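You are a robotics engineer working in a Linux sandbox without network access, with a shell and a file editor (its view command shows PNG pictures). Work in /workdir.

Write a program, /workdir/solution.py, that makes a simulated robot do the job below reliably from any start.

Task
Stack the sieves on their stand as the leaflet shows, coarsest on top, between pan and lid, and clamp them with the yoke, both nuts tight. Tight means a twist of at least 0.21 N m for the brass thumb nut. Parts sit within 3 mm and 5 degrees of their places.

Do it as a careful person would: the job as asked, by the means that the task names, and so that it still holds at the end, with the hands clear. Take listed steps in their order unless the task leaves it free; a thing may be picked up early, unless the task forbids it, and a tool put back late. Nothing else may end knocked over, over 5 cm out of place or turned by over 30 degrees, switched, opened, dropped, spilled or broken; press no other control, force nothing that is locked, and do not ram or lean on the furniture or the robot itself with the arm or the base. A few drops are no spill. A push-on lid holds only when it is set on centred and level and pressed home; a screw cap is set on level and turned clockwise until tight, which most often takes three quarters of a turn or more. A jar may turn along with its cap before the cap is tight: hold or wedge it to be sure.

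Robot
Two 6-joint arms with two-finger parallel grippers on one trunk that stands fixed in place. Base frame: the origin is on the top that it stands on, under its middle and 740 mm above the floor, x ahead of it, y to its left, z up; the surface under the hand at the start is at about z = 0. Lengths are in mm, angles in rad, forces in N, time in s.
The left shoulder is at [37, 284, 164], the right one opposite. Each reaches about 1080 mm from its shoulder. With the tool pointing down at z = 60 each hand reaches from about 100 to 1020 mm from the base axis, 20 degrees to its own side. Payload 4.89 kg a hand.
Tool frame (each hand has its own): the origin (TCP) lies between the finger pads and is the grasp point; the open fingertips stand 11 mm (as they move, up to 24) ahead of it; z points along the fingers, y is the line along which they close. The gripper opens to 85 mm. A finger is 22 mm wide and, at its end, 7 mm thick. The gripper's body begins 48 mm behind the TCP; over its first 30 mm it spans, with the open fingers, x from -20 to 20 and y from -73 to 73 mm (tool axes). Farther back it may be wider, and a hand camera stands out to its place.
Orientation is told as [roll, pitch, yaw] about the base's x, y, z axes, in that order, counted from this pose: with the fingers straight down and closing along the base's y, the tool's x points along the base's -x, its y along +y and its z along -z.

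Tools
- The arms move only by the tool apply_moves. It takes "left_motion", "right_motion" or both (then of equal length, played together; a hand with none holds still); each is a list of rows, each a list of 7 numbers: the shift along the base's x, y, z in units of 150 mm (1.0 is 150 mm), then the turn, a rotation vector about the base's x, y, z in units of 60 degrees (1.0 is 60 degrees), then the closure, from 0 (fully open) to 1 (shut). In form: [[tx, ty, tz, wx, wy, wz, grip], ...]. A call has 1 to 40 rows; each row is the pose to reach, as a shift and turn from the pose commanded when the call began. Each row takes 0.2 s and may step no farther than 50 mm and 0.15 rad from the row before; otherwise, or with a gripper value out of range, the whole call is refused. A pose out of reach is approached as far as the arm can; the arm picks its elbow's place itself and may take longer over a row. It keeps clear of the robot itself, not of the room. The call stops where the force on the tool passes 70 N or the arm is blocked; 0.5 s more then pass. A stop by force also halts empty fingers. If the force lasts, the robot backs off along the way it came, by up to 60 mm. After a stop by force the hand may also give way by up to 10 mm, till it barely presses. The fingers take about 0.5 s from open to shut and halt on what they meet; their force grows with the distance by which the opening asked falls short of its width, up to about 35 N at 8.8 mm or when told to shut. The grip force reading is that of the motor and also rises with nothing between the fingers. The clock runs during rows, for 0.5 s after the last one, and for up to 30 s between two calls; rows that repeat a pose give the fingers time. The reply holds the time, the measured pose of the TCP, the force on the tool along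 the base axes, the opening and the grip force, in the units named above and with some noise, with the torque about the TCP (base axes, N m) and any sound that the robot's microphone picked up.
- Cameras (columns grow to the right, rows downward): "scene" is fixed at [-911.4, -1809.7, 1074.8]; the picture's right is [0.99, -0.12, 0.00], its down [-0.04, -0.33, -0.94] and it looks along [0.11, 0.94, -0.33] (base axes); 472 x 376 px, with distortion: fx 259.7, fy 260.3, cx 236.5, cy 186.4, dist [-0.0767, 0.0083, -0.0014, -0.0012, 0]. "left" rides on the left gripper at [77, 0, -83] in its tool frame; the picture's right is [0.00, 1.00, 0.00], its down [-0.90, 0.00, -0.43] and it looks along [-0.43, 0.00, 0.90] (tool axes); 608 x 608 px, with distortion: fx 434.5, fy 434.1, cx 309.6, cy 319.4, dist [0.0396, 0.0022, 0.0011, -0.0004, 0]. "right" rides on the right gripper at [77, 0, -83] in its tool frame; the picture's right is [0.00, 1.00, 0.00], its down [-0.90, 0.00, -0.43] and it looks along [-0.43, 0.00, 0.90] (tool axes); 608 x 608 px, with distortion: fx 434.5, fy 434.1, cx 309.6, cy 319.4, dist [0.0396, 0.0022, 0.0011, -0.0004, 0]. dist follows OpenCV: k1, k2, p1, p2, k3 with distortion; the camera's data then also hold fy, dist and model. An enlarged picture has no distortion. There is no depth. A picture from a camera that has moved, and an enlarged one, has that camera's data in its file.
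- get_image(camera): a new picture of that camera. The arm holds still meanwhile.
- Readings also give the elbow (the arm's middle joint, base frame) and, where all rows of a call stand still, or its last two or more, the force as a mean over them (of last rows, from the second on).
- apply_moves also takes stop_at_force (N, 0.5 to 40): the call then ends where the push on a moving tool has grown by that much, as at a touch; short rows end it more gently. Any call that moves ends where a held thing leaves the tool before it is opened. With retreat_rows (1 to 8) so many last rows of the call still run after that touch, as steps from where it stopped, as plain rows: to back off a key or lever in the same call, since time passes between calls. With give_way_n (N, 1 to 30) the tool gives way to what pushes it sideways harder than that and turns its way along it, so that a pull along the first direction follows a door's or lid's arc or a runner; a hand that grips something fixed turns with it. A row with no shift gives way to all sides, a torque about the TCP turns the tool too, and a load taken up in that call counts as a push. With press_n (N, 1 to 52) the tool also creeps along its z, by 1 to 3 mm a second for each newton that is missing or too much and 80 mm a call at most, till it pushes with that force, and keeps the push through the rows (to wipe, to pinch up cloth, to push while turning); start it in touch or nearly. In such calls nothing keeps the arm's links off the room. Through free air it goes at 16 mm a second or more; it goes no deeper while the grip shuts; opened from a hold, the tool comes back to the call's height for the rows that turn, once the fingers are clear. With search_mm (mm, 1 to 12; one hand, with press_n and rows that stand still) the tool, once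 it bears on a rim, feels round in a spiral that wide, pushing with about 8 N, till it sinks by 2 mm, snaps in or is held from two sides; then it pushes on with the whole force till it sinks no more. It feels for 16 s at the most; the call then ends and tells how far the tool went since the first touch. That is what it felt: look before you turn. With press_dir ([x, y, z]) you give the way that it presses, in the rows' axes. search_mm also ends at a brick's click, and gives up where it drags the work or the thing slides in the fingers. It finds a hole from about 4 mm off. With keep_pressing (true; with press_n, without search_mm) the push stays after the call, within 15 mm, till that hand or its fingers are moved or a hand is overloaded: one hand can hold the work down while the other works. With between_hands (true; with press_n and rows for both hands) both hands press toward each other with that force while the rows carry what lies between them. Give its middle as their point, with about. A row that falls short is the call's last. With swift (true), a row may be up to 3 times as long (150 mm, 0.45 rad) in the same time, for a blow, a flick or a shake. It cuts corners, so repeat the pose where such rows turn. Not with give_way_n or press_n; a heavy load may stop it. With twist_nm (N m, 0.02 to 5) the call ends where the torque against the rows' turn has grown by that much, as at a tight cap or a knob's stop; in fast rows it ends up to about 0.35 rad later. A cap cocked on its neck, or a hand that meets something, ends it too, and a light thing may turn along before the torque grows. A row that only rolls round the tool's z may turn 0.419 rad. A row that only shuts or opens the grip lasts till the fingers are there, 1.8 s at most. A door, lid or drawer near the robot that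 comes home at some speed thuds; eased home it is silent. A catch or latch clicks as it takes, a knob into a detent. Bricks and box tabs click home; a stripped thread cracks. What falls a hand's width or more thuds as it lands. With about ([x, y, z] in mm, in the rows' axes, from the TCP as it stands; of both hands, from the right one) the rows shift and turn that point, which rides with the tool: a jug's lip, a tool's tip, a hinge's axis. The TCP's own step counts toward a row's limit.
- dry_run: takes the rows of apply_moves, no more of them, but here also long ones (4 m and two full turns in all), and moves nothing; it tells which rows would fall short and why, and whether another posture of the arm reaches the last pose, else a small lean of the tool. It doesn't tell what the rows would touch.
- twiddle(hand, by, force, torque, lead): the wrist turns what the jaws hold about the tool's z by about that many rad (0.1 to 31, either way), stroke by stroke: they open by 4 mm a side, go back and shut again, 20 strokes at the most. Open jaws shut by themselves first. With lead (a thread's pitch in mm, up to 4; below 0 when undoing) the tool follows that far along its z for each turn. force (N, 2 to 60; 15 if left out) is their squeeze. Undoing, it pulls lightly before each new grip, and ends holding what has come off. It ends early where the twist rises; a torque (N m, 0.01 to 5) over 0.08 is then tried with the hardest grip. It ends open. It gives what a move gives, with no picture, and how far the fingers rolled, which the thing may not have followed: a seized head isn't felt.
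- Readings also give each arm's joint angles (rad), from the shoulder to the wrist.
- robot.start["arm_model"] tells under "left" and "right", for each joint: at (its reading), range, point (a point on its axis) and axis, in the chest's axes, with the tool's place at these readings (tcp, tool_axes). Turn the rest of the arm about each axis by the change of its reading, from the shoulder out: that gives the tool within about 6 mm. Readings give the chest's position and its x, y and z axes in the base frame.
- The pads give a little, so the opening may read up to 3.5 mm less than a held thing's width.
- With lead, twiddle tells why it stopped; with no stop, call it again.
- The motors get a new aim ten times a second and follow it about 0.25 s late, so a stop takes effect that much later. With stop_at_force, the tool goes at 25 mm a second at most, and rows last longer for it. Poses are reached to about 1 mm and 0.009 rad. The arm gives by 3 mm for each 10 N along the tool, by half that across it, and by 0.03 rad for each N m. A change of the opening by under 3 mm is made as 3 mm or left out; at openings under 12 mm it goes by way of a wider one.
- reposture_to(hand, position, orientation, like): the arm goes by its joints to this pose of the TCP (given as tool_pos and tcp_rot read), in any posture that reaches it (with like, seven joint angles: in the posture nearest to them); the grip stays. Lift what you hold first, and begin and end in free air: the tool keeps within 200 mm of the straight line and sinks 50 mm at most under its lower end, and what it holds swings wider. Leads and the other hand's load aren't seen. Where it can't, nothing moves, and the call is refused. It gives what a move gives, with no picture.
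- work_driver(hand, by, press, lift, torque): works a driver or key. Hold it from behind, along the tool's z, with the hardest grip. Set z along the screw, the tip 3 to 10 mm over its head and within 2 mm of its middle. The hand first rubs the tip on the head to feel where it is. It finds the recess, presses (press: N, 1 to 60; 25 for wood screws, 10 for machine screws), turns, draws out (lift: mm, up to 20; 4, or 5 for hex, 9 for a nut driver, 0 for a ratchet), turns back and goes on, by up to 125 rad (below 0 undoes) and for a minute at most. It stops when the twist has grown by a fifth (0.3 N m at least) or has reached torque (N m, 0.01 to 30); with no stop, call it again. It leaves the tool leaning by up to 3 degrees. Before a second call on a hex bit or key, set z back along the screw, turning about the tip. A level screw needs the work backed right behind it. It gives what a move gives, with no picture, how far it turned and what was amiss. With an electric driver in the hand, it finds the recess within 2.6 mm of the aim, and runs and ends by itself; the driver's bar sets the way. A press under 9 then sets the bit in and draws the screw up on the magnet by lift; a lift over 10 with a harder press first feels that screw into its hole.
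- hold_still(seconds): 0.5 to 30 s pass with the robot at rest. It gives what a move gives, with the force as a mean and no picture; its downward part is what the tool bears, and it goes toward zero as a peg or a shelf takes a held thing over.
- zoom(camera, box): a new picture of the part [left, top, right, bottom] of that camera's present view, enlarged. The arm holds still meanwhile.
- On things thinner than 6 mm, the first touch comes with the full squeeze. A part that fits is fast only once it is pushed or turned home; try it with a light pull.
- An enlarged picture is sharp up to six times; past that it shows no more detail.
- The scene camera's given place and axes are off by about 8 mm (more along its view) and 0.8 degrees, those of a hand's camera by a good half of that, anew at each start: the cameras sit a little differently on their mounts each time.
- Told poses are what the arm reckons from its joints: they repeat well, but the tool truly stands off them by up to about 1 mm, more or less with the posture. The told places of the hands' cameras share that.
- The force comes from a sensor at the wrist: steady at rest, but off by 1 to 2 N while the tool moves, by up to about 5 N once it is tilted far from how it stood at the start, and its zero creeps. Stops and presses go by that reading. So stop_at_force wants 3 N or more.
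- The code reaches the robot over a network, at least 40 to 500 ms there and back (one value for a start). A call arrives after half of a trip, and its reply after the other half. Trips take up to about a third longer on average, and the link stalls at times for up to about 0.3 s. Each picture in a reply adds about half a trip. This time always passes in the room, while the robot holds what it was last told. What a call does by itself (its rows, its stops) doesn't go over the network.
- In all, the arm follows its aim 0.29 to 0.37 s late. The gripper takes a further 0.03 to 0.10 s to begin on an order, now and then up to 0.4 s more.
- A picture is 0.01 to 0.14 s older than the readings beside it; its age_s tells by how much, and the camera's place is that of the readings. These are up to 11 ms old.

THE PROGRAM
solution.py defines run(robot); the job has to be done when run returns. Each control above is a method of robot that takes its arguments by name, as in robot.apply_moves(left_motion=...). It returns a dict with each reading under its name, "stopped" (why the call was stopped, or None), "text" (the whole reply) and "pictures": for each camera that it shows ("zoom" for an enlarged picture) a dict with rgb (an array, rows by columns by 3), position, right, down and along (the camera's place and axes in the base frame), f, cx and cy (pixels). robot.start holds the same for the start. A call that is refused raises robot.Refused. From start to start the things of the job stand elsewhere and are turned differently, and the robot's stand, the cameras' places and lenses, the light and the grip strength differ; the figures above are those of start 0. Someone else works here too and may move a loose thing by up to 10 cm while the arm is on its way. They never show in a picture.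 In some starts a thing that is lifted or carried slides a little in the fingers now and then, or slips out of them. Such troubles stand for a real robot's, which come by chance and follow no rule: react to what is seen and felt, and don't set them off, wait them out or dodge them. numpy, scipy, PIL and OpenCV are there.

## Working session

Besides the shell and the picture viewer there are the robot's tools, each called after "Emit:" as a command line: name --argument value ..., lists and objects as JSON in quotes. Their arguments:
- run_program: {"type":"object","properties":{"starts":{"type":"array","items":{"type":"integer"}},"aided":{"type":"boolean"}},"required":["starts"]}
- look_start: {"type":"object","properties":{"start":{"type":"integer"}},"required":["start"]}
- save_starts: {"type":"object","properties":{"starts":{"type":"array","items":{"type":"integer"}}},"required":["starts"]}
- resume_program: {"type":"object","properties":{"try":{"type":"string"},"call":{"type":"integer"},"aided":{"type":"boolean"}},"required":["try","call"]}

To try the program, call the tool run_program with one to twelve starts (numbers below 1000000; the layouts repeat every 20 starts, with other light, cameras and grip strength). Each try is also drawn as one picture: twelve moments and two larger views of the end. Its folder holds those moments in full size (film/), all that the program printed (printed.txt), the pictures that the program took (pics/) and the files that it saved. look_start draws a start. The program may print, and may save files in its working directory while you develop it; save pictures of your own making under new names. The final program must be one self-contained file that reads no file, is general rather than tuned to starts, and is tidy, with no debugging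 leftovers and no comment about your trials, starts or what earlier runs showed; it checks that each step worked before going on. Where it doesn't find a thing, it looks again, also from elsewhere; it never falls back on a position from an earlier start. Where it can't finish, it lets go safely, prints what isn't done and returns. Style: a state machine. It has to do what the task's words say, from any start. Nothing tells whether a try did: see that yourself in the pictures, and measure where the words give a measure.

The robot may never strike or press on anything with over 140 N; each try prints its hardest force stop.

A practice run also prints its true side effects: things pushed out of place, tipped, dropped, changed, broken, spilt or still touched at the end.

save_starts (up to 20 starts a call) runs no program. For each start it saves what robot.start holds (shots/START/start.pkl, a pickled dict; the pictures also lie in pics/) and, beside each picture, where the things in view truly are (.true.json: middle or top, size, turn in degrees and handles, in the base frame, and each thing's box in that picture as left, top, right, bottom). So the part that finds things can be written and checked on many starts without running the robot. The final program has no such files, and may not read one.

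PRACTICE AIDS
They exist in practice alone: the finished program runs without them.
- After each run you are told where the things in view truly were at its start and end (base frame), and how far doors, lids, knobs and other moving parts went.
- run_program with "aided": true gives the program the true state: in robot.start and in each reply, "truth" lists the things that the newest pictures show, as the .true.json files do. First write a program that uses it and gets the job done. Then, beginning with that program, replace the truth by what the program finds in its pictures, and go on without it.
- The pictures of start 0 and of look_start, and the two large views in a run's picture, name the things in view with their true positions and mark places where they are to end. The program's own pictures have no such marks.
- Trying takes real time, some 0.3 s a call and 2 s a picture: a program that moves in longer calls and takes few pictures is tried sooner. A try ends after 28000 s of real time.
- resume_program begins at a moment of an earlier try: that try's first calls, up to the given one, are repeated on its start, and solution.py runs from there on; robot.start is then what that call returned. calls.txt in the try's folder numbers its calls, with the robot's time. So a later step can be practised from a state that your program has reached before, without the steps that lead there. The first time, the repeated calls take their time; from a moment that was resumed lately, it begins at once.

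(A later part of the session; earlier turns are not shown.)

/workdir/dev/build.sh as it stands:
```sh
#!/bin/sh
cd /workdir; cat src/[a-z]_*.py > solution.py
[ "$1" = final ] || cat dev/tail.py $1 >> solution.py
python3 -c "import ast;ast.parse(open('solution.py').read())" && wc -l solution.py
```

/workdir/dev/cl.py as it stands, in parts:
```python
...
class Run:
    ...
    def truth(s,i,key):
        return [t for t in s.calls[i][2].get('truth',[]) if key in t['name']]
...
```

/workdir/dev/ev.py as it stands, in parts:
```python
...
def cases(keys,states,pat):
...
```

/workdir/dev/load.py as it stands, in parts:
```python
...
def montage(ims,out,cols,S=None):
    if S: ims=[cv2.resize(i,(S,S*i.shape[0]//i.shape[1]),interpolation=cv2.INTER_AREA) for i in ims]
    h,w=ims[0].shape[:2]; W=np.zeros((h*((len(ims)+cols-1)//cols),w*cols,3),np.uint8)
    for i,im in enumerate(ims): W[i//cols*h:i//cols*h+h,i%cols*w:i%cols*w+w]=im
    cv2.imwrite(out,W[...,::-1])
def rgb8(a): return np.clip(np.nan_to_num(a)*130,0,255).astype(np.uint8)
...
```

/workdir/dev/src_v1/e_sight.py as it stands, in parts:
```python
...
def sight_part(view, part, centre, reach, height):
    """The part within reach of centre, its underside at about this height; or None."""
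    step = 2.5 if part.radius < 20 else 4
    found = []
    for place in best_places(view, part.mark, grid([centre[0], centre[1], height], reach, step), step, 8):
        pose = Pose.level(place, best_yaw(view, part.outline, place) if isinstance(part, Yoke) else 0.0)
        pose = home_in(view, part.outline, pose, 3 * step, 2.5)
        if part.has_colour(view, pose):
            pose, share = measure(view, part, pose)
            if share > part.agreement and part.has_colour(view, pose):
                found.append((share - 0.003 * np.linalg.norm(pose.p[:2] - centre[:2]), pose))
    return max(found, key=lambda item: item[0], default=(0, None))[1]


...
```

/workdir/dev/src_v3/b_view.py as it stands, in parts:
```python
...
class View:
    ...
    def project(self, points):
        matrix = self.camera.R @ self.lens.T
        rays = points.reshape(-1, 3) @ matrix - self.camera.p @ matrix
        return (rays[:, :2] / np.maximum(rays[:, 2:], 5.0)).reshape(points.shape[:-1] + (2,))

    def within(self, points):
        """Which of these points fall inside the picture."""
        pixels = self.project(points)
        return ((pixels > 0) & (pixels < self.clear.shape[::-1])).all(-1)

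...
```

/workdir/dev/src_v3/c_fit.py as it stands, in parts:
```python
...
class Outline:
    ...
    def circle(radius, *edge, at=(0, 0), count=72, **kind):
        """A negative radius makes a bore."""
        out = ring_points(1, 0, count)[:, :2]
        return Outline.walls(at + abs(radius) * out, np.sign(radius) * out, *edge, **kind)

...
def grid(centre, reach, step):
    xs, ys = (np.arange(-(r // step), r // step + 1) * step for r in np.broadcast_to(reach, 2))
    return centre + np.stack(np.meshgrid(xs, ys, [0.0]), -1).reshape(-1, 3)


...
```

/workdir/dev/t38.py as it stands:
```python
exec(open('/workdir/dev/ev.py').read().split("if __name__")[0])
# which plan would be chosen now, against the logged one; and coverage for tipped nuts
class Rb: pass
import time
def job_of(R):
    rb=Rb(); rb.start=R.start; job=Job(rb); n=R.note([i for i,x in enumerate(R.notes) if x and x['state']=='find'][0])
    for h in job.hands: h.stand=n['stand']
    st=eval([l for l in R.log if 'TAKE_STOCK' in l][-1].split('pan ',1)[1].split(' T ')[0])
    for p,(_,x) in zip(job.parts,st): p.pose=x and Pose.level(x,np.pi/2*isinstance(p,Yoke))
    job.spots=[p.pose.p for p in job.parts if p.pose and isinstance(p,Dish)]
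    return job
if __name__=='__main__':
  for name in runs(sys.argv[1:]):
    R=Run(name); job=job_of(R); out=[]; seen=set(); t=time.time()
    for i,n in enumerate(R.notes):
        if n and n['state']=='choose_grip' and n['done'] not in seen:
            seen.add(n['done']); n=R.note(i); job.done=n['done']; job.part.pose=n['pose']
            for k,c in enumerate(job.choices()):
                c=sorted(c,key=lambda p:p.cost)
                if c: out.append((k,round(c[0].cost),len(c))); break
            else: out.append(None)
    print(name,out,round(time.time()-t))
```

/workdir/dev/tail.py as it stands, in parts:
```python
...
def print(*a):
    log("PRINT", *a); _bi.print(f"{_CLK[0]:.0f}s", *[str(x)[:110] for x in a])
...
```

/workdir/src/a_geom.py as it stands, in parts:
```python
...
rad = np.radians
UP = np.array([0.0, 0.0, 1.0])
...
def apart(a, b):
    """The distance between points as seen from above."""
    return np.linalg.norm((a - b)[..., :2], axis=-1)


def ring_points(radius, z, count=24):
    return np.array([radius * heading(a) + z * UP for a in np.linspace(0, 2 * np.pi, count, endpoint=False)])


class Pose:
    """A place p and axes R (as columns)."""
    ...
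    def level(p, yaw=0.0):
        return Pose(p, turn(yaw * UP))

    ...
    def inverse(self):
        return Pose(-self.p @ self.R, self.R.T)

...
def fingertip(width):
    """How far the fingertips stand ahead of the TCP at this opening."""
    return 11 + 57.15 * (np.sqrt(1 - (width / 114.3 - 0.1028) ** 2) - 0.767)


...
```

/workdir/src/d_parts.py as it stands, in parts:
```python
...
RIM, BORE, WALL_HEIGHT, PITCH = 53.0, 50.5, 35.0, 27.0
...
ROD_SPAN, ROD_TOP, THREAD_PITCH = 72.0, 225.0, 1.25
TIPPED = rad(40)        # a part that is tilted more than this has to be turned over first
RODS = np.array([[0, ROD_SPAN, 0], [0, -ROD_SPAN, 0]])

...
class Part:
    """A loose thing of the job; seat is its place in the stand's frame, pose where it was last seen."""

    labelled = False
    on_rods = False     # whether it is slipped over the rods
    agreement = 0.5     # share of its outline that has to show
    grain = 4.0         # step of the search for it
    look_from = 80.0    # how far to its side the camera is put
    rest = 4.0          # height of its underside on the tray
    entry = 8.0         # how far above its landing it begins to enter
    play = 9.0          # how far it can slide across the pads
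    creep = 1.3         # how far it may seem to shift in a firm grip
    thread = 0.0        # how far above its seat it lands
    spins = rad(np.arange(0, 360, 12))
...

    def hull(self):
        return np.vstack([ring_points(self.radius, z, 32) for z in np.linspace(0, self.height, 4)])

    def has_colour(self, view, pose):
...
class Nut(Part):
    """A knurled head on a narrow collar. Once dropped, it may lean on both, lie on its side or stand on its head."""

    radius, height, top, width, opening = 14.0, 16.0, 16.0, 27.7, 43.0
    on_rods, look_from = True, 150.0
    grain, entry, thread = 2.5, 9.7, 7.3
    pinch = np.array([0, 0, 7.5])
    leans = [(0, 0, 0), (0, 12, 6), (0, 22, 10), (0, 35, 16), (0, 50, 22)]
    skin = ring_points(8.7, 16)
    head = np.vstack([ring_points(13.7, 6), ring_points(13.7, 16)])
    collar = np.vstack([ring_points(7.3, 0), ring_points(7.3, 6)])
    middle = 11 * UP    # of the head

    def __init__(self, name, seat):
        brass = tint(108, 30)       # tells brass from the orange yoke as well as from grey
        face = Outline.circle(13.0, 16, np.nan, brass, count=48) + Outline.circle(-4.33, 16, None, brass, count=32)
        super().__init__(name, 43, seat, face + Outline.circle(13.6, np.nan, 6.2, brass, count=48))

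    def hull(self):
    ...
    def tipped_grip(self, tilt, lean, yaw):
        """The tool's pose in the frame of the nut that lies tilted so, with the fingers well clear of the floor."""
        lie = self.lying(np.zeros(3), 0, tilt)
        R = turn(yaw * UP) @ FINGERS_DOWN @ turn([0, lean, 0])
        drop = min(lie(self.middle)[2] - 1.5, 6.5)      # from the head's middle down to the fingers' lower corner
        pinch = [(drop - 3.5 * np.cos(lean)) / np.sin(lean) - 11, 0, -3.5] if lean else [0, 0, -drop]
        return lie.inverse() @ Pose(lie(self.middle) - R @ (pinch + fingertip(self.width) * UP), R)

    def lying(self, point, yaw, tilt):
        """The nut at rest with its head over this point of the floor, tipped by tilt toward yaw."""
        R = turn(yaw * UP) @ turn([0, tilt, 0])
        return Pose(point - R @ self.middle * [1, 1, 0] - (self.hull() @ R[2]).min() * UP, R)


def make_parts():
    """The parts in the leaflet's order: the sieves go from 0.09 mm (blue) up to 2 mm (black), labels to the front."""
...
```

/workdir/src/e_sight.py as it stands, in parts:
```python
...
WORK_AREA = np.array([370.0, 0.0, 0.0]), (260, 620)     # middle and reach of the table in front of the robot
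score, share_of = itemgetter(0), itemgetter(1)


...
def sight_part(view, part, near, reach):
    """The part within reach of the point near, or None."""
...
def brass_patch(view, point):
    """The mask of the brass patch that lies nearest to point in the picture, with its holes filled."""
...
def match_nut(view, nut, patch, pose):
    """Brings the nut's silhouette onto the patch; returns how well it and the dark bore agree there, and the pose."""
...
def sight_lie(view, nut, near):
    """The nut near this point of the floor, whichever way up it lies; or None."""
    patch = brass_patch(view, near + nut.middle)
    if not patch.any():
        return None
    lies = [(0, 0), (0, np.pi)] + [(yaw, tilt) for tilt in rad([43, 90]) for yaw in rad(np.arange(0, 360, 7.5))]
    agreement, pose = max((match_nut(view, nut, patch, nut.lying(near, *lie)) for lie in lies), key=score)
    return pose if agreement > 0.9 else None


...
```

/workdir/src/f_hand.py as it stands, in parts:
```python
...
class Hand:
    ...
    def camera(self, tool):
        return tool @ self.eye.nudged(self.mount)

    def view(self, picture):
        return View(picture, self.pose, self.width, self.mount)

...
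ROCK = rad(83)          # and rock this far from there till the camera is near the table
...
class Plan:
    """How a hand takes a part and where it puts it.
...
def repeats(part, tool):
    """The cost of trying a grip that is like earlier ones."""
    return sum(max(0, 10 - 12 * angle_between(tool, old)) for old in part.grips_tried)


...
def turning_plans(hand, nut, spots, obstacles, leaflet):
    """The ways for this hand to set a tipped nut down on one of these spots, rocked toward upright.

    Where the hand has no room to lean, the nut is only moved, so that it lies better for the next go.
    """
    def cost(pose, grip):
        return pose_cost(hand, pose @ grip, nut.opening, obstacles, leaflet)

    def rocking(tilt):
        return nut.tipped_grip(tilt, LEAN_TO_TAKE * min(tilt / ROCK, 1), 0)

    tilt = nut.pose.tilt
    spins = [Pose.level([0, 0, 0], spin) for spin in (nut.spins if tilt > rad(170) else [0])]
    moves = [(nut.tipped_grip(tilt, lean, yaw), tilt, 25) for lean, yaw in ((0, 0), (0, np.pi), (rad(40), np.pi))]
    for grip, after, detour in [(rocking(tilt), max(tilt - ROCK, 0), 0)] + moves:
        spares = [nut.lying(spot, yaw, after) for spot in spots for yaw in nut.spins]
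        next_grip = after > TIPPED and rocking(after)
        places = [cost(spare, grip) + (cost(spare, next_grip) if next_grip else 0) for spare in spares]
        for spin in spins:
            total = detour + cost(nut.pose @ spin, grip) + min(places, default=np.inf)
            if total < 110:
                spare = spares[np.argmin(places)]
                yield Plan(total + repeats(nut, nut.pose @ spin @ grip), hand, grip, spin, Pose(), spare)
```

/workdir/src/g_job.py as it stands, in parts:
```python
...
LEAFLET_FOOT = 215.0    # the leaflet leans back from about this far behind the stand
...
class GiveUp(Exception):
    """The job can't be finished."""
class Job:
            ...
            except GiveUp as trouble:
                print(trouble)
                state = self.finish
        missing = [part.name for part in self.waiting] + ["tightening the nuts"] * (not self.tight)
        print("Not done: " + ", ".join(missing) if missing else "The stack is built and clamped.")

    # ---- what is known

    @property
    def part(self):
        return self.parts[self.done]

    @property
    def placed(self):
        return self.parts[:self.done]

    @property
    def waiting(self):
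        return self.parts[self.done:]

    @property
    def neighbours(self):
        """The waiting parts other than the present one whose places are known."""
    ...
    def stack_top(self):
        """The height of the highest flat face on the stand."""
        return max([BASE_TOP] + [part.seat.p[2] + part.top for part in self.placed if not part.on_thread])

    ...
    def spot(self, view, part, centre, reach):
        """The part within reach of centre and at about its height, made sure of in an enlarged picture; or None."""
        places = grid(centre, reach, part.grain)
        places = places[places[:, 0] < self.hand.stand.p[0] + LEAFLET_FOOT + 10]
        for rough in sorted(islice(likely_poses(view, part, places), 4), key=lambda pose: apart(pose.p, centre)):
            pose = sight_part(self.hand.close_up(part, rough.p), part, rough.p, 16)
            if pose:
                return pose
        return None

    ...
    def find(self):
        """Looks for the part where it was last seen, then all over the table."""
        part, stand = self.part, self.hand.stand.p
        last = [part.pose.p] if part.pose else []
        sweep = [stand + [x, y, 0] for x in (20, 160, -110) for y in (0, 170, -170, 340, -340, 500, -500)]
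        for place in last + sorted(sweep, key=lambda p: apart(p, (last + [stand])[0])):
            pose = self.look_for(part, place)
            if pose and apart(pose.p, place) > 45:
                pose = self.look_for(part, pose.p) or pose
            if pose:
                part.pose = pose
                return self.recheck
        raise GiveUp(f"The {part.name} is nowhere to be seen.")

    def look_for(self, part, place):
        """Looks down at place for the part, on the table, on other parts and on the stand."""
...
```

```bash
cd /workdir && cat dev/cl.py dev/t36.py dev/t39.py dev/t40.py dev/ev.py; ls; ls runs 2>/dev/null | tail -30
```

```text
exec(open('/workdir/dev/load.py').read())
import re
class Run:
    def __init__(s,name):
        s.name=name
        d=pickle.load(open(f'/workdir/runs/{name}/calls.pkl','rb')); s.start=d['start']; s.calls=d['calls']; s.notes=d.get('notes',[])
        s.log=open(f'/workdir/runs/{name}/log.txt').read().split('\n')
    def pic(s,i):
        n,k,r=s.calls[i]; c,p=next(iter(r['pictures'].items())); return k['camera'],{**p,'rgb':cv2.imdecode(p['rgb'],1)}
    def state(s,i,h):
        for n,k,r in s.calls[i::-1]:
            if h+'_tool_pos' in r: return toolpose(r[h+'_tool_pos'],r[h+'_tcp_rot']),r[h+'_width']
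    def view(s,i,mount=np.zeros(6)):
        h,p=s.pic(i); t,w=s.state(i,h); return View(p,t,w,np.array(mount,float))
    def truth(s,i,key):
        return [t for t in s.calls[i][2].get('truth',[]) if key in t['name']]
    def pics(s,a=0,b=None): return [i for i,(n,k,r) in enumerate(s.calls) if n in('get_image','zoom') and i>=a and (b is None or i<b)]
def draw(im,v,outline,pose,col=(255,0,255),S=1):
    pts,ok=outline.edge(pose.inverse()(v.camera.p))
    for u,w in v.project(pose(pts[ok]))*S+(S-1)/2:
        if 0<=u<im.shape[1]-1 and 0<=w<im.shape[0]-1: im[int(round(w)),int(round(u))]=col
    return im
def _note(s,i):
    n=dict(s.notes[i])
    for k in ('stand','held','gripped','pose'): n[k]=n[k] and Pose(*n[k])
    return n
Run.note=_note
Run.nview=lambda s,i: s.view(i,s.notes[i]['mount'])
def tpose(R,i,name,height):
    t=R.truth(i,name); t=[x for x in t if 'tray' not in x['name']]
    return t and (np.array(t[0]['centre'],float)-height/2*UP, t[0]['tilt'])
exec(open('/workdir/dev/ev.py').read().split("if __name__")[0])
# nut attitudes: scores per class
import time
rng=np.random.default_rng(0); ims=[]; V=os.environ.get('V')
for R,i,n,part,tp,t in cases(['nut'],sys.argv[1].split(','),sys.argv[2:]):
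    if R.calls[i][0]!='zoom' and n['state']=='find': continue
    v=R.nview(i); c=np.array(t['centre'],float); near=np.r_[c[:2]+rng.uniform(-3,3,2),4 if c[2]<22 else t['foot_top_z'][0]]
    if not v.within(c+np.array([[x,y,0] for x in(-16,16) for y in(-16,16)])).all(): continue
    patch=brass_patch(v,near+part.middle); sc={}
    if not patch.any(): print(R.name,i,'no patch'); continue
    for tilt in (0,43,90,180):
        sc[tilt]=max(((*match_nut(v,part,patch,part.lying(near,y,rad(tilt))),y) for y in rad(np.arange(0,360,7.5) if 0<tilt<180 else [0])),key=score)
    b=max(sc,key=lambda k:sc[k][0]); ray=v.camera.p-c; s=sorted(x[0] for x in sc.values())
    wrong=abs(b-t['tilt'])>20
    if V or wrong or s[-1]-s[-2]<.04 or s[-1]<.85:
        print(R.name,i,n['state'],'tilt',t['tilt'],'obl %.0f'%np.degrees(np.arctan2(np.hypot(*ray[:2]),ray[2])),{k:round(float(x[0]),2) for k,x in sc.items()},np.round(sc[b][1](8*UP)-c,1),'WRONG'*wrong)
        im=rgb8(v.image); im[cv2.Canny(patch*255,10,10)>0]=(255,0,0)
        for u in v.project(sc[b][1](part.hull())): cv2.circle(im,tuple(np.round(u).astype(int).tolist()),1,(0,0,255),-1)
        ims.append(im)
if ims: montage(ims[:15],'pics/m.png',5,380)
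exec(open('/workdir/dev/t38.py').read().split("if __name__==")[0])
rng=np.random.default_rng(0)
for name in ('017_start113','017_start110'):
    R=Run(name); job=job_of(R); job.done=9; nut=job.part; st=job.hand.stand.p; print(name,st)
    for k in range(22):
        p=st+[rng.uniform(-170,200),rng.uniform(-480,-110),0]; tilt=rng.choice([43,90,90,180]); yaw=rng.uniform(-3.14,3.14)*(tilt<180)
        nut.pose=nut.lying(p,yaw,rad(tilt)); t=time.time(); res=None
        for j,c in enumerate(job.choices()):
            c=sorted(c,key=lambda p:p.cost)
            if c: res=(j,c[0].hand.name,round(c[0].cost),len(c),'->',round(np.degrees(c[0].spare.tilt)),np.round(c[0].spare.p)); break
        print(np.round(p-st),tilt,round(np.degrees(yaw)),res,round(time.time()-t,1))
exec(open('/workdir/dev/t38.py').read().split("if __name__==")[0])
from collections import Counter
for name in ('019_start106','019_start107','019_start116'):
    R=Run(name); k=int([l for l in R.log if 'no grip' in l][0].split('#')[1].split()[0]); job=job_of(R); n=R.note(k-1); job.done=n['done']; nut=job.part; nut.pose=n['pose']
    for p in job.parts[job.done+1:]: p.pose=None
    print(name,np.round(nut.pose.p),np.degrees(np.arctan2(nut.pose.R[1,2],nut.pose.R[0,2])),np.degrees(nut.pose.tilt))
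    j=k-1
    while R.calls[j][0]=='dry_run': j-=1
    print(k-1-j,Counter((list(R.calls[i][1])[0],re.sub(r'[-\d.]+','#',R.calls[i][2]['text'])[:330]) for i in range(j+1,k)).most_common(3))
    for c in job.choices(): print([(p.hand.name,round(p.cost),round(np.degrees(p.spare.tilt))) for p in sorted(c,key=lambda p:p.cost)[:5]])
    h=job.hands[0]
    for lean,yaw in ((50,0),(25,0),(0,0),(-30,0),(0,180),(25,180),(40,180),(-30,180)):
        t=nut.pose@nut.tipped_grip(nut.pose.tilt,rad(lean),rad(yaw)); print(lean,yaw,'dist %.0f wrist %.0f'%(h.bearing(t)[1],np.degrees(h.wrist_turn(t))),round(pose_cost(h,t,43,job.obstacles(h),job.leaflet()),1),end=' | ')
    print()
# usage: ev.py partkey states runs...   replays perception on logged pictures against the truth
exec(open('/workdir/dev/cl.py').read())
import os
def runs(pat): return [os.path.basename(p) for q in pat for p in sorted(glob.glob(f'/workdir/runs/{q}*')) if os.path.exists(p+'/calls.pkl')]
def cases(keys,states,pat):
    for r in runs(pat):
        R=Run(r)
        if not R.notes: continue
        parts=make_parts()
        for i in R.pics():
            n=R.notes[i]
            if not n or n['state'] not in states or n['done']>9: continue
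            part=parts[n['done']]
            if not any(k in part.name for k in keys): continue
            n=R.note(i); T=[t for t in R.truth(i,'nut' if 'nut' in part.name else part.name) if 'tray' not in t['name']]
            if not T: continue
            ref=(R.state(i,n['hand'])[0].p if n['state'] in('carry','aim','grip','approach') or not n['pose'] else n['pose'].p)
            t=min(T,key=lambda t:np.linalg.norm(t['centre']-ref))
            yield R,i,n,part,np.array(t['centre'],float)-part.height/2*UP,t
if __name__=='__main__':
  keys=sys.argv[1].split(','); states=sys.argv[2].split(','); rng=np.random.default_rng(0); E={}
  for R,i,n,part,tp,t in cases(keys,states,sys.argv[3:]):
    v=R.nview(i); tool=R.state(i,n['hand'])[0]; st=n['state']; yaw=rad(t['yaw']+90) if 'yoke' in part.name else 0
    if t['tilt']>25: continue
    if st in('carry','aim'):
        if R.calls[i][0]=='zoom' or not n['gripped']: continue
        h=sight_held(v,part,tool,n['gripped']); p=h and tool@h
    elif st=='approach':
        if apart(n['pose'].p,tp)>8: continue
        p,sh=measure(v,part,home_in(v,part.outline,n['pose'],8,2))
        if sh<.8*part.agreement: p=None
    else:
        if R.calls[i][0]!='zoom' or not v.within(tp+np.array([[x,y,part.height] for x in(-1,1) for y in(-1,1)])*[.6*min(part.radius,53),.6*min(part.radius,53),1]).all(): continue
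        near=tp+rng.uniform(-5,5,3)*[1,1,.8]
        if os.environ.get('DZ'): near=near+rng.uniform(-8,22)*(v.camera.p-near)/(v.camera.p-near)[2]
        p=sight_part(v,part,near,14)
    e=p and np.r_[p(part.height/2*UP)-t['centre'],np.degrees(p.tilt)-t['tilt']]
    bad=p is None or np.abs(e[:2]).max()>3 or abs(e[2])>2.5 or abs(e[3])>3
    E.setdefault((part.name,st),[]).append(None if bad else e)
    if bad: print(R.name,i,st,part.name,None if p is None else np.round(e,1),'tilt',t['tilt'])
  for k,e in E.items():
    g=np.array([x for x in e if x is not None]).reshape(-1,4); print(k,len(g),'/',len(e),np.round(g.mean(0),1),np.round(g.std(0),1))
dev
pics
runs
shots
solution.py
src
start0
013_start6
013_start7
013_start8
013_start9
014_start21
014_start22
015_start22
016_start100
016_start101
016_start102
016_start104
016_start105
016_start109
017_start103
017_start106
017_start107
017_start108
017_start110
017_start111
017_start112
017_start113
017_start114
017_start115
017_start116
017_start117
018_start106
018_start107
019_start106
019_start107
019_start116
```

```bash
cd /workdir && cp -r src dev/src_v4 && python3 - <<'EOF'
import re
def sub(path, old, new):
    s = open(path).read()
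    assert s.count(old) == 1, (path, old, s.count(old))
    open(path, 'w').write(s.replace(old, new))

P='src/d_parts.py'
sub(P, '''    @property
    def tipped(self):
        return self.pose.tilt > TIPPED

    def hull(self):
        return np.vstack([ring_points(self.radius''', '''    def hull(self):
        return np.vstack([ring_points(self.radius''')
sub(P, '''    labelled = False
    on_rods = False ''', '''    labelled = False
    tipped = False      # whether it has to be turned over first
    on_rods = False ''')
sub(P, '''TIPPED = rad(40)        # a part that is tilted more than this has to be turned over first
''', '''TIPPED = rad(40)        # a nut that is tilted more than this doesn't fall back on its collar
''')
sub(P, '''    def hull(self):
        return np.vstack([self.head, self.collar])
''', '''    @property
    def tipped(self):
        return self.pose.tilt > TIPPED

    def hull(self):
        return np.vstack([self.head, self.collar])
''')
sub(P, '''        pinch = [(drop - 3.5 * np.cos(lean)) / np.sin(lean) - 11, 0, -3.5] if lean else [0, 0, -drop]
        return lie.inverse() @ Pose(lie(self.middle) - R @ (pinch + fingertip(self.width) * UP), R)
''', '''        deep = max(3.5, (drop - 11 * np.sin(abs(lean))) / np.cos(lean))
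        across = (drop - deep * np.cos(lean)) / np.sin(lean) - 11 * np.sign(lean) if lean else 0
        return lie.inverse() @ Pose(lie(self.middle) - R @ [across, 0, fingertip(self.width) - deep], R)
''')

P='src/e_sight.py'
sub(P, '''    lies = [(0, 0), (0, np.pi)] + [(yaw, tilt) for tilt in rad([43, 90]) for yaw in rad(np.arange(0, 360, 7.5))]
    agreement, pose = max((match_nut(view, nut, patch, nut.lying(near, *lie)) for lie in lies), key=score)
    return pose if agreement > 0.9 else None
''', '''    found = []
    for tilt, yaw_step, doubt in NUT_LIES:
        for yaw in np.arange(0, 360, yaw_step):
            agreement, pose = match_nut(view, nut, patch, nut.lying(near, rad(yaw), rad(tilt)))
            found.append((agreement - doubt, pose))
    agreement, pose = max(found, key=score)
    return pose if agreement > 0.94 else None
''')
sub(P, '''score, share_of = itemgetter(0), itemgetter(1)
''', '''# How a nut can lie: its tilt, the step of the search for its yaw (degrees), and how unlikely that is.
NUT_LIES = [(0, 360, 0), (43, 7.5, 0.01), (90, 7.5, 0.01), (180, 360, 0.01),
            (65, 15, 0.04), (115, 15, 0.04), (140, 15, 0.04), (160, 15, 0.04)]
score, share_of = itemgetter(0), itemgetter(1)
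''')

P='src/f_hand.py'
sub(P, '''    tilt = nut.pose.tilt
    spins = [Pose.level([0, 0, 0], spin) for spin in (nut.spins if tilt > rad(170) else [0])]
    moves = [(nut.tipped_grip(tilt, lean, yaw), tilt, 25) for lean, yaw in ((0, 0), (0, np.pi), (rad(40), np.pi))]
    for grip, after, detour in [(rocking(tilt), max(tilt - ROCK, 0), 0)] + moves:
        spares = [nut.lying(spot, yaw, after) for spot in spots for yaw in nut.spins]
        next_grip = after > TIPPED and rocking(after)
        places = [cost(spare, grip) + (cost(spare, next_grip) if next_grip else 0) for spare in spares]
        for spin in spins:
            total = detour + cost(nut.pose @ spin, grip) + min(places, default=np.inf)
            if total < 110:
                spare = spares[np.argmin(places)]
                yield Plan(total + repeats(nut, nut.pose @ spin @ grip), hand, grip, spin, Pose(), spare)
''', '''    def spares(tilt):
        """Ways for the nut to lie tilted so, each with the cost of going on from there."""
        poses = [nut.lying(spot, yaw, tilt) for spot in spots for yaw in nut.spins]
        return [(cost(pose, rocking(tilt)) if tilt > TIPPED else 0, pose) for pose in poses]

    tilt = nut.pose.tilt
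    spins = [Pose.level([0, 0, 0], spin) for spin in (nut.spins if tilt > rad(170) else [0])]
    plain = [nut.tipped_grip(tilt, lean, yaw) for lean in rad([-30, 0, 25, 40]) for yaw in (0, np.pi)]
    for grips, places, detour in (([rocking(tilt)], spares(max(tilt - ROCK, 0)), 0), (plain, spares(tilt), 25)):
        places = [(later, pose) for later, pose in places if later < np.inf]
        for grip in grips if places else []:
            place_cost, spare = min(((later + cost(pose, grip), pose) for later, pose in places), key=score)
            for spin in spins:
                total = detour + cost(nut.pose @ spin, grip) + place_cost
                if total < 110:
                    yield Plan(total + repeats(nut, nut.pose @ spin @ grip), hand, grip, spin, Pose(), spare)
''')

P='src/g_job.py'
sub(P, '''        places = grid(centre, reach, part.grain)
        places = places[places[:, 0] < self.hand.stand.p[0] + LEAFLET_FOOT + 10]
''', '''        places, stand = grid(centre, reach, part.grain), self.hand.stand.p
        rays = np.linspace(places, view.camera.p, 25)
        behind_stack = ((apart(rays, stand) < RIM) & (rays[..., 2] < self.stack_top() - 14)).any(0)
        places = places[~behind_stack & (places[:, 0] < stand[0] + LEAFLET_FOOT + 10)]
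''')
sub(P, '''        for place in last + sorted(sweep, key=lambda p: apart(p, (last + [stand])[0])):
            pose = self.look_for(part, place)
            if pose and apart(pose.p, place) > 45:
                pose = self.look_for(part, pose.p) or pose
            if pose:
                part.pose = pose
                return self.recheck
        raise GiveUp(f"The {part.name} is nowhere to be seen.")
''', '''        glimpse = None
        for place in last + sorted(sweep, key=lambda p: apart(p, (last + [stand])[0])):
            pose = self.look_for(part, place)
            if pose and apart(pose.p, place) > 45:
                glimpse, pose = pose, self.look_for(part, pose.p)
            if pose:
                break
        part.pose = pose or glimpse
        if not part.pose:
            raise GiveUp(f"The {part.name} is nowhere to be seen.")
        return self.recheck
''')
EOF
cat dev/load.py dev/t38.py; sh dev/build.sh; export OMP_NUM_THREADS=1; python3 dev/t40.py
```

```text
import glob,pickle,sys
exec(''.join(open(f).read() for f in sorted(glob.glob('/workdir/src/[a-z]_*.py'))))
def toolpose(pos,rot): return Pose(pos,Rotation.from_euler('xyz',rot).as_matrix()@FINGERS_DOWN)
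def data(run):
    d=pickle.load(open(f'/workdir/runs/{run}/data.pkl','rb')); return d if isinstance(d,dict) else dict(data=d,T={})
def view(q,mount=np.zeros(6),w=None): return View(q['pic'],toolpose(q['pos'],q['rot']),w if w is not None else (q.get('w') or 85),mount)
def montage(ims,out,cols,S=None):
    if S: ims=[cv2.resize(i,(S,S*i.shape[0]//i.shape[1]),interpolation=cv2.INTER_AREA) for i in ims]
    h,w=ims[0].shape[:2]; W=np.zeros((h*((len(ims)+cols-1)//cols),w*cols,3),np.uint8)
    for i,im in enumerate(ims): W[i//cols*h:i//cols*h+h,i%cols*w:i%cols*w+w]=im
    cv2.imwrite(out,W[...,::-1])
def rgb8(a): return np.clip(np.nan_to_num(a)*130,0,255).astype(np.uint8)
DBG=0
STARTS=[3,5,6,7,8,9,11,13,15,19]
exec(open('/workdir/dev/ev.py').read().split("if __name__")[0])
# which plan would be chosen now, against the logged one; and coverage for tipped nuts
class Rb: pass
import time
def job_of(R):
    rb=Rb(); rb.start=R.start; job=Job(rb); n=R.note([i for i,x in enumerate(R.notes) if x and x['state']=='find'][0])
    for h in job.hands: h.stand=n['stand']
    st=eval([l for l in R.log if 'TAKE_STOCK' in l][-1].split('pan ',1)[1].split(' T ')[0])
    for p,(_,x) in zip(job.parts,st): p.pose=x and Pose.level(x,np.pi/2*isinstance(p,Yoke))
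    job.spots=[p.pose.p for p in job.parts if p.pose and isinstance(p,Dish)]
    return job
if __name__=='__main__':
  for name in runs(sys.argv[1:]):
    R=Run(name); job=job_of(R); out=[]; seen=set(); t=time.time()
    for i,n in enumerate(R.notes):
        if n and n['state']=='choose_grip' and n['done'] not in seen:
            seen.add(n['done']); n=R.note(i); job.done=n['done']; job.part.pose=n['pose']
            for k,c in enumerate(job.choices()):
                c=sorted(c,key=lambda p:p.cost)
                if c: out.append((k,round(c[0].cost),len(c))); break
            else: out.append(None)
    print(name,out,round(time.time()-t))
1653 solution.py
019_start106 [ 150. -404.   17.] 0.0 180.0
30 [(('right_motion', "right hand would fall short: row #, # (row #: the arm would meet the robot's body; short by # mm and # rad; another posture of the arm reaches the last pose)"), 15), (('left_motion', 'left hand would fall short: row #, #, #, #, #, # (row #: the arm would meet the other arm; short by # mm and # rad; another posture of the arm reaches the last pose)'), 5), (('left_motion', 'left hand would fall short: row #, #, #, #, # (row #: the arm would meet the other arm; short by # mm and # rad; another posture of the arm reaches the last pose)'), 3)]
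[('right', 12, 97), ('right', 12, 97), ('right', 12, 97), ('right', 12, 97), ('right', 12, 97)]
[('left', 9, 97), ('left', 9, 97), ('left', 9, 97), ('left', 9, 97), ('left', 10, 97)]
50 0 dist 286 wrist -3 2.2 | 25 0 dist 193 wrist -5 37.0 | 0 0 dist 92 wrist -10 inf | -30 0 dist 36 wrist -153 inf | 0 180 dist 92 wrist 170 inf | 25 180 dist 20 wrist 55 inf | 40 180 dist 73 wrist 13 inf | -30 180 dist 213 wrist 176 inf | 
019_start107 [ 222. -267.   26.] 82.5 90.0
5 [(('right_motion', "right hand would fall short: row # (row #: the arm would meet the robot's body; short by # mm and # rad; another posture of the arm reaches the last pose)"), 2), (('left_motion', 'left hand would fall short: row #, #, # (row #: the arm would meet the other arm; short by # mm and # rad; another posture of the arm reaches the last pose)'), 2), (('left_motion', 'left hand would fall short: row #, #, #, #, #, # (row #: the arm would meet the other arm; short by # mm and # rad; another posture of the arm reaches the last pose)'), 1)]
[('right', 34, 90), ('right', 39, 90), ('right', 42, 90), ('right', 43, 90)]
[('left', 33, 90), ('left', 34, 90), ('left', 40, 90), ('left', 41, 90), ('left', 46, 90)]
50 0 dist 407 wrist 20 inf | 25 0 dist 324 wrist 26 2.7 | 0 0 dist 232 wrist 37 7.0 | -30 0 dist 152 wrist 68 inf | 0 180 dist 232 wrist -143 11.1 | 25 180 dist 160 wrist -118 inf | 40 180 dist 142 wrist -98 inf | -30 180 dist 342 wrist -156 9.6 | Traceback (most recent call last):
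  File "/workdir/dev/t40.py", line 6, in <module>
    print(name,np.round(nut.pose.p),np.degrees(np.arctan2(nut.pose.R[1,2],nut.pose.R[0,2])),np.degrees(nut.pose.tilt))
                        ^^^^^^^^^^
AttributeError: 'NoneType' object has no attribute 'p'
```

```bash
cd /workdir && cat > dev/t41.py <<'EOF'
exec(open('/workdir/dev/ev.py').read().split("if __name__")[0])
import time
rng=np.random.default_rng(0); ok=0; N=0; T=0
for R,i,n,part,tp,t in cases(['nut'],['find'],sys.argv[1:]):
    if R.calls[i][0]!='zoom': continue
    v=R.nview(i)
    for t in R.truth(i,'nut'):
        c=np.array(t['centre'],float)
        if c[2]>60 or not v.within(c+np.array([[x,y,0] for x in(-18,18) for y in(-18,18)])).all(): continue
        near=np.r_[c[:2]+rng.uniform(-3,3,2),4]; t0=time.process_time()
        p=sight_part(v,part,near,16); T+=time.process_time()-t0; N+=1
        e=p and np.r_[p(8*UP)-c,np.degrees(p.tilt)-t['tilt']]
        if p is None or np.abs(e[:3]).max()>3.5 or abs(e[3])>10: print(R.name,i,np.round(c),t['tilt'],None if p is None else np.round(e,1))
        else: ok+=1
print(ok,N,T/N)
EOF
export OMP_NUM_THREADS=1; python3 dev/t41.py 016 017 018 019
```

```text
016_start109 498 [ 395. -521.    8.] 180 [  -1.1    0.6    4.  -180. ]
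018_start107 356 [427. 242.  17.] 90 [-3.  -0.7  5.4  0. ]
018_start107 357 [427. 242.  17.] 90 [-3.1 -0.8  5.6  0. ]
019_start106 330 [ 231. -379.   12.] 180 [   0.9    0.7    0.  -180. ]
019_start106 375 [ 331. -243.   17.] 90 [-2.2 -0.1  6.7  0. ]
019_start106 513 [ 326. -246.   17.] 90 [-2.1  0.2  8.7  0. ]
019_start106 648 [ 150. -405.    8.] 180 [   0.9    1.1    4.  -180. ]
019_start106 765 [ 150. -405.    8.] 180 [   1.2    1.2    4.  -180. ]
019_start106 882 [ 150. -405.    8.] 180 [   1.     1.2    4.  -180. ]
019_start106 999 [ 150. -405.    8.] 180 [   1.     1.2    4.  -180. ]
019_start106 1116 [ 150. -405.    8.] 180 [   1.     1.2    4.  -180. ]
019_start106 1233 [ 150. -405.    8.] 180 [   1.1    1.1    4.  -180. ]
019_start106 1350 [ 150. -405.    8.] 180 [   0.9    1.3    4.  -180. ]
019_start106 1467 [ 150. -405.    8.] 180 [   0.8    1.     4.  -180. ]
019_start106 1584 [ 150. -405.    8.] 180 [   0.9    1.1    4.  -180. ]
019_start107 378 [ 330. -190.   17.] 90 [-1.8 -0.2  6.2  0. ]
019_start107 428 [ 361. -240.   17.] 90 [-1.7 -0.5  4.   0. ]
019_start107 446 [ 326. -193.   17.] 90 [-2.2 -1.   5.1  0. ]
019_start107 517 [ 226. -258.   17.] 90 None
019_start107 540 [ 226. -258.   17.] 90 None
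019_start107 545 [ 226. -258.   17.] 90 None
019_start107 563 [ 328. -190.   17.] 90 [-1.9 -0.8  8.3  0. ]
019_start107 564 [ 226. -258.   17.] 90 [0.2 0.2 7.8 0. ]
019_start107 613 [ 387. -247.   17.] 90 [-1.5 -0.1  5.2  0. ]
019_start107 614 [ 226. -258.   17.] 90 [ 1.3 -0.8  6.9  0. ]
019_start107 632 [ 326. -194.   17.] 90 None
019_start107 704 [ 226. -258.   17.] 90 None
019_start107 740 [ 226. -258.   17.] 90 [-2.9 -0.8  8.7  0. ]
019_start107 749 [ 226. -258.   17.] 90 None
019_start107 761 [ 226. -258.   17.] 90 None
019_start107 773 [ 226. -258.   17.] 90 None
019_start107 785 [ 226. -258.   17.] 90 None
019_start107 797 [ 226. -258.   17.] 90 None
019_start107 809 [ 226. -258.   17.] 90 None
019_start107 821 [ 226. -258.   17.] 90 None
019_start107 833 [ 226. -258.   17.] 90 None
019_start107 845 [ 226. -258.   17.] 90 None
019_start116 412 [ 332. -251.   17.] 90 [-0.1 -0.   5.2  0. ]
019_start116 527 [ 380. -346.   15.] 44 [-0.3  0.5  3.9 -1. ]
019_start116 572 [ 354. -279.   17.] 90 [-1.8 -1.5  7.3  0. ]
019_start116 576 [ 354. -279.   17.] 90 [-0.7  0.1  5.4  0. ]
019_start116 619 [ 333. -250.   17.] 90 [-1.2 -0.2  7.8  0. ]
117 159 2.0178278054339636
```

```bash
cd /workdir && cat > dev/t42.py <<'EOF'
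exec(open('/workdir/dev/ev.py').read().split("if __name__")[0])
ims=[]; nut=make_parts()[-1]
for name,i,c in [('016_start109',498,(395,-521)),('019_start106',330,(231,-379)),('019_start106',513,(326,-246)),('019_start106',648,(150,-405)),('019_start107',517,(226,-258)),('019_start107',564,(226,-258)),('019_start107',632,(326,-194)),('019_start107',740,(226,-258)),('019_start107',749,(226,-258)),('018_start107',356,(427,242))]:
    R=Run(name); v=R.nview(i); near=np.r_[c,4.]; patch=brass_patch(v,near+nut.middle); sc={}
    for tilt,st,d in NUT_LIES:
        sc[tilt]=max((match_nut(v,nut,patch,nut.lying(near,rad(y),rad(tilt))) for y in np.arange(0,360,st)),key=score)
    ray=v.camera.p-near; b=max(sc,key=lambda k:sc[k][0])
    print(name,i,'obl %.0f'%np.degrees(np.arctan2(np.hypot(*ray[:2]),ray[2])),{k:round(float(x[0]),2) for k,x in sc.items()},np.round(sc[b][1](8*UP)))
    im=rgb8(v.image); im[cv2.Canny(patch*255,10,10)>0]=(255,0,0)
    for u in v.project(sc[b][1](nut.hull())): cv2.circle(im,tuple(np.round(u).astype(int).tolist()),1,(0,0,255),-1)
    ims.append(im)
montage(ims,'pics/m.png',5,380)
EOF
export OMP_NUM_THREADS=1; python3 dev/t42.py
```

```text
016_start109 498 obl 4 {0: 1.12, 43: 0.99, 90: 0.68, 180: 1.12, 65: 0.87, 115: 0.89, 140: 0.97, 160: 1.0} [ 394. -520.    7.]
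019_start106 330 obl 3 {0: 1.12, 43: 0.98, 90: 0.67, 180: 1.12, 65: 0.87, 115: 0.89, 140: 0.97, 160: 1.0} [ 232. -378.   12.]
019_start106 513 obl 21 {0: 0.8, 43: 0.86, 90: 0.96, 180: 0.8, 65: 0.86, 115: 0.91, 140: 0.87, 160: 0.82} [ 324. -246.   26.]
019_start106 648 obl 9 {0: 1.09, 43: 0.98, 90: 0.73, 180: 1.09, 65: 0.9, 115: 0.91, 140: 0.97, 160: 1.0} [ 150. -404.    3.]
019_start107 517 obl 7 {0: 0.69, 43: 0.73, 90: 0.94, 180: 0.69, 65: 0.83, 115: 0.82, 140: 0.72, 160: 0.7} [ 226. -259.   24.]
019_start107 564 obl 11 {0: 0.72, 43: 0.76, 90: 0.96, 180: 0.72, 65: 0.8, 115: 0.87, 140: 0.75, 160: 0.74} [ 226. -258.   25.]
019_start107 632 obl 22 {0: 0.8, 43: 0.88, 90: 0.95, 180: 0.8, 65: 0.92, 115: 0.84, 140: 0.85, 160: 0.82} [ 323. -194.   26.]
019_start107 740 obl 22 {0: 0.69, 43: 0.73, 90: 0.95, 180: 0.69, 65: 0.81, 115: 0.83, 140: 0.71, 160: 0.69} [ 223. -259.   26.]
019_start107 749 obl 22 {0: 0.69, 43: 0.73, 90: 0.95, 180: 0.69, 65: 0.81, 115: 0.82, 140: 0.71, 160: 0.69} [ 223. -259.   26.]
018_start107 356 obl 21 {0: 0.81, 43: 0.92, 90: 0.97, 180: 0.81, 65: 0.86, 115: 0.86, 140: 0.87, 160: 0.84} [424. 241.  23.]
```

View /workdir/pics/m.png

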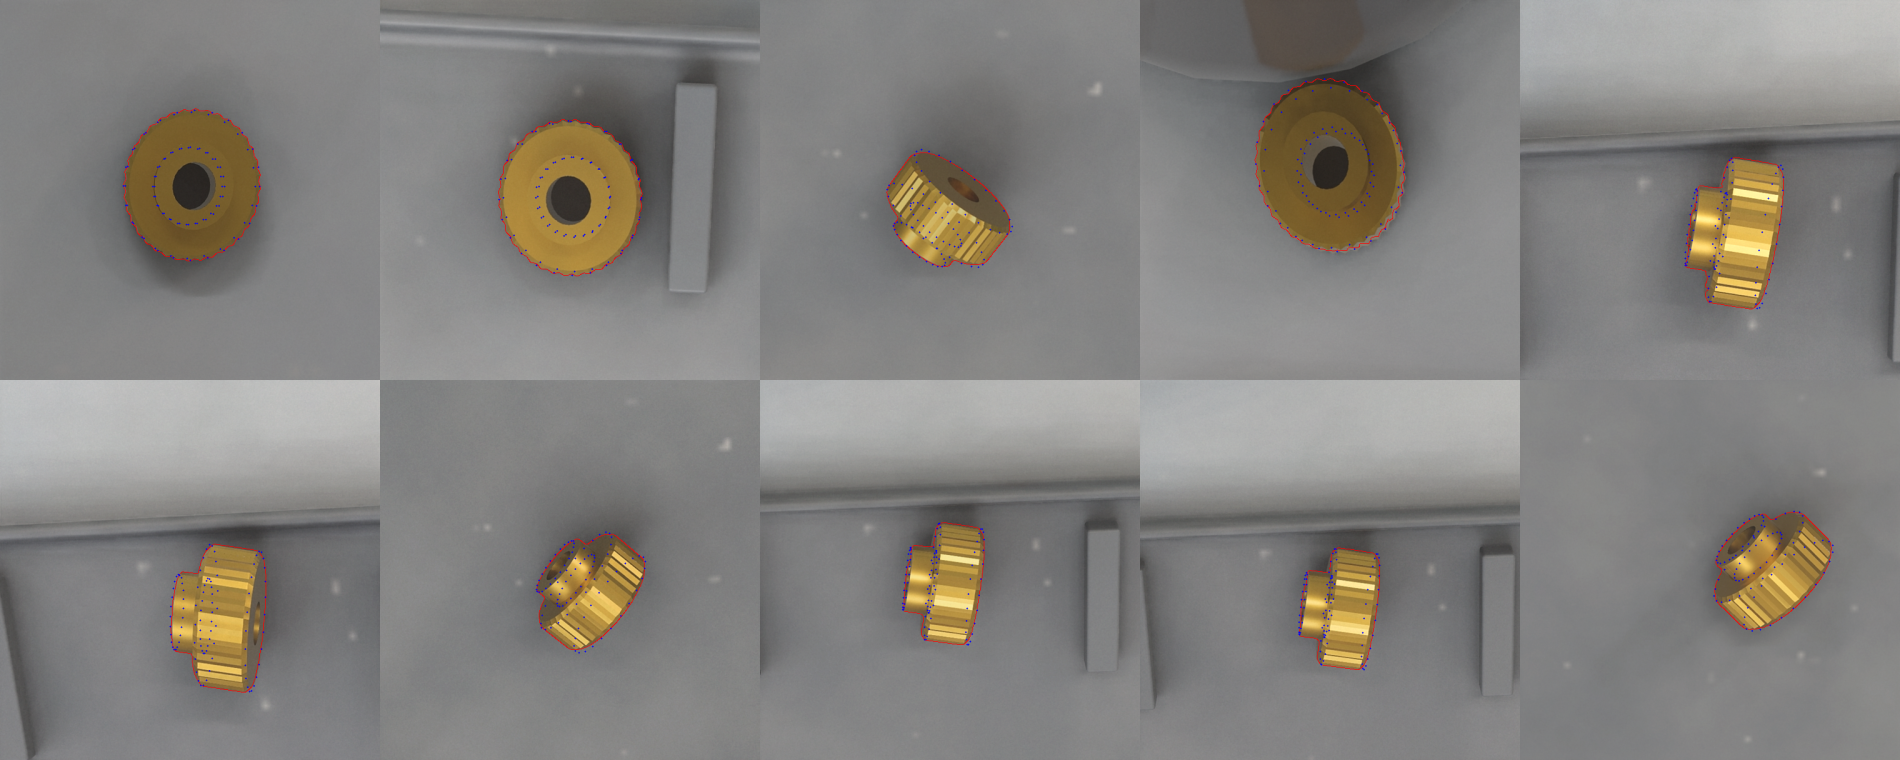

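```bash
cd /workdir && sed -i 's/return pose if agreement > 0.94 else None/return pose if agreement > 0.89 else None/' src/e_sight.py && sed -i 's/ring_points(13.7, 6), ring_points(13.7, 16)/ring_points(13.9, 6), ring_points(13.9, 16)/; s/ring_points(7.3, 0), ring_points(7.3, 6)/ring_points(7.6, 0), ring_points(7.6, 6)/' src/d_parts.py && export OMP_NUM_THREADS=1; python3 dev/t41.py 016 017 018 019 | tail -32
```

```text
016_start109 498 [ 395. -521.    8.] 180 [  -1.1    0.6    4.  -180. ]
016_start109 502 [ 395. -521.    8.] 180 [-0.1  0.9 -3.7  0. ]
018_start107 337 [ 386. -341.   12.] 180 [ 1.7  0.1 -3.9  0. ]
019_start106 330 [ 231. -379.   12.] 180 [   0.9    0.7    0.  -180. ]
019_start106 513 [ 326. -246.   17.] 90 [-0.6  0.4  4.6  0. ]
019_start106 648 [ 150. -405.    8.] 180 [   0.9    1.1    4.  -180. ]
019_start106 765 [ 150. -405.    8.] 180 [   1.2    1.2    4.  -180. ]
019_start106 882 [ 150. -405.    8.] 180 [   1.     1.2    4.  -180. ]
019_start106 999 [ 150. -405.    8.] 180 [   1.     1.2    4.  -180. ]
019_start106 1116 [ 150. -405.    8.] 180 [   1.     1.2    4.  -180. ]
019_start106 1233 [ 150. -405.    8.] 180 [   1.1    1.1    4.  -180. ]
019_start106 1350 [ 150. -405.    8.] 180 [   0.9    1.3    4.  -180. ]
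019_start106 1467 [ 150. -405.    8.] 180 [   0.8    1.     4.  -180. ]
019_start106 1584 [ 150. -405.    8.] 180 [   0.9    1.1    4.  -180. ]
019_start107 540 [ 226. -258.   17.] 90 [ 1.8 -0.7  9.9  0. ]
019_start107 545 [ 226. -258.   17.] 90 [ 0.5 -0.6  7.5  0. ]
019_start107 563 [ 328. -190.   17.] 90 [-0.2 -0.7  3.9  0. ]
019_start107 564 [ 226. -258.   17.] 90 [ 0.6 -0.4  4.1  0. ]
019_start107 632 [ 326. -194.   17.] 90 [-0.7 -0.4  4.4  0. ]
019_start107 740 [ 226. -258.   17.] 90 [-1.5 -0.6  5.   0. ]
019_start107 749 [ 226. -258.   17.] 90 [-1.7 -0.6  5.7  0. ]
019_start107 761 [ 226. -258.   17.] 90 [-1.4 -0.6  5.5  0. ]
019_start107 773 [ 226. -258.   17.] 90 [-1.2 -0.6  4.9  0. ]
019_start107 785 [ 226. -258.   17.] 90 [-1.1 -0.5  4.6  0. ]
019_start107 797 [ 226. -258.   17.] 90 [-1.4 -0.6  5.2  0. ]
019_start107 809 [ 226. -258.   17.] 90 [-1.5 -0.4  5.6  0. ]
019_start107 821 [ 226. -258.   17.] 90 [-1.2 -0.4  5.3  0. ]
019_start107 833 [ 226. -258.   17.] 90 [-1.3 -0.6  4.8  0. ]
019_start107 845 [ 226. -258.   17.] 90 [-0.9 -0.6  5.1  0. ]
019_start116 590 [ 441. -216.   12.] 180 [ 3.6  0.3 -2.3  0. ]
019_start116 619 [ 333. -250.   17.] 90 [ 0.4 -0.1  3.9  0. ]
119 159 1.8172911506289295
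```

```bash
cd /workdir && awk 'length>120 {print FILENAME":"FNR": "$0}' src/*.py; sh dev/build.sh final; python3 - <<'EOF'
import ast,re,collections
s=open('/workdir/solution.py').read(); t=ast.parse(s)
names=collections.Counter(re.findall(r'[A-Za-z_]\w*',s))
defs=set()
for n in ast.walk(t):
    if isinstance(n,(ast.FunctionDef,ast.ClassDef)): defs.add(n.name)
    if isinstance(n,ast.Name) and isinstance(n.ctx,ast.Store): defs.add(n.id)
    if isinstance(n,ast.Attribute) and isinstance(n.ctx,ast.Store): defs.add(n.attr)
    if isinstance(n,ast.arg): defs.add(n.arg)
    if isinstance(n,ast.alias): defs.add(n.asname or n.name)
print([d for d in defs if names[d]<2])
EOF
```

```text
src/b_view.py:10:         self.lens = np.array([[self.focal, 0, picture["cx"]], [0, picture.get("fy", self.focal), picture["cy"]], [0, 0, 1]])
src/b_view.py:62:             image = cv2.GaussianBlur(np.dstack([self.mesh(radius), self.image[..., 1:]]) if gap else self.image, (0, 0), blur)
src/c_fit.py:60:         rise = np.einsum("pnc,nc->pn", view.colours(points - out, *filters) - view.colours(points + out, *filters), outline.tint)
src/c_fit.py:140:         errors, *moved = (((view.project(posed(at)(points)) - pixels) * normals).sum(1) for at in (x, *(x + 0.01 * unit)))
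src/d_parts.py:83:         ripple = np.abs(view.colours(floor).sum(1) / view.colours(floor, max(2, round(2 / view.pixel_size(pose.p)))).sum(1) - 1)
src/d_parts.py:132:         super().__init__("lid", None, seat, Outline.circle(52.6, 11, None, LIGHT, 0.6) + Outline.circle(9, 35, 11, -LIGHT, count=36))
src/d_parts.py:139:         return np.vstack([ring_points(RIM, 0, 32), ring_points(RIM, 11, 32), ring_points(9, 24, 8), ring_points(9, 37, 8)])
src/e_sight.py:72:     tilted, tilted_share = max((fit(view, part.outline, pose, [3, 3, 5, 0.1, 0.1, spin], 4) for pose in starts), key=share_of)
src/e_sight.py:89:     return fit(view, part.outline, home_in(view, part.outline, near, 2, 1), [2, 2, 0, 0, 0, 0.02 * isinstance(part, Yoke)], 1.5)
src/e_sight.py:95:     slides = np.array([[x, 0, z] for x in np.arange(-part.play, part.play + 1, 1.5) for z in np.arange(-4.5, 12.1, 1.5)])
src/e_sight.py:118:     nearest = sorted(contours, key=lambda contour: -cv2.pointPolygonTest(contour, view.project(point).tolist(), True))[:1]
src/f_hand.py:200:         """Brings the camera over point, that far toward side, or as nearly so as the arm can; tells whether it could."""
src/g_job.py:367:         tip = min(hand.stand(RODS + ROD_TOP * UP), key=lambda tip: apart(tip, eye if isinstance(part, Yoke) else above.p))
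src/g_job.py:438:             return f"the {part.name} sits {np.linalg.norm(pose.p - due.p):.1f} mm and {np.degrees(angle):.0f} degrees off"
1586 solution.py
['__matmul__', '__add__', '__call__']
```

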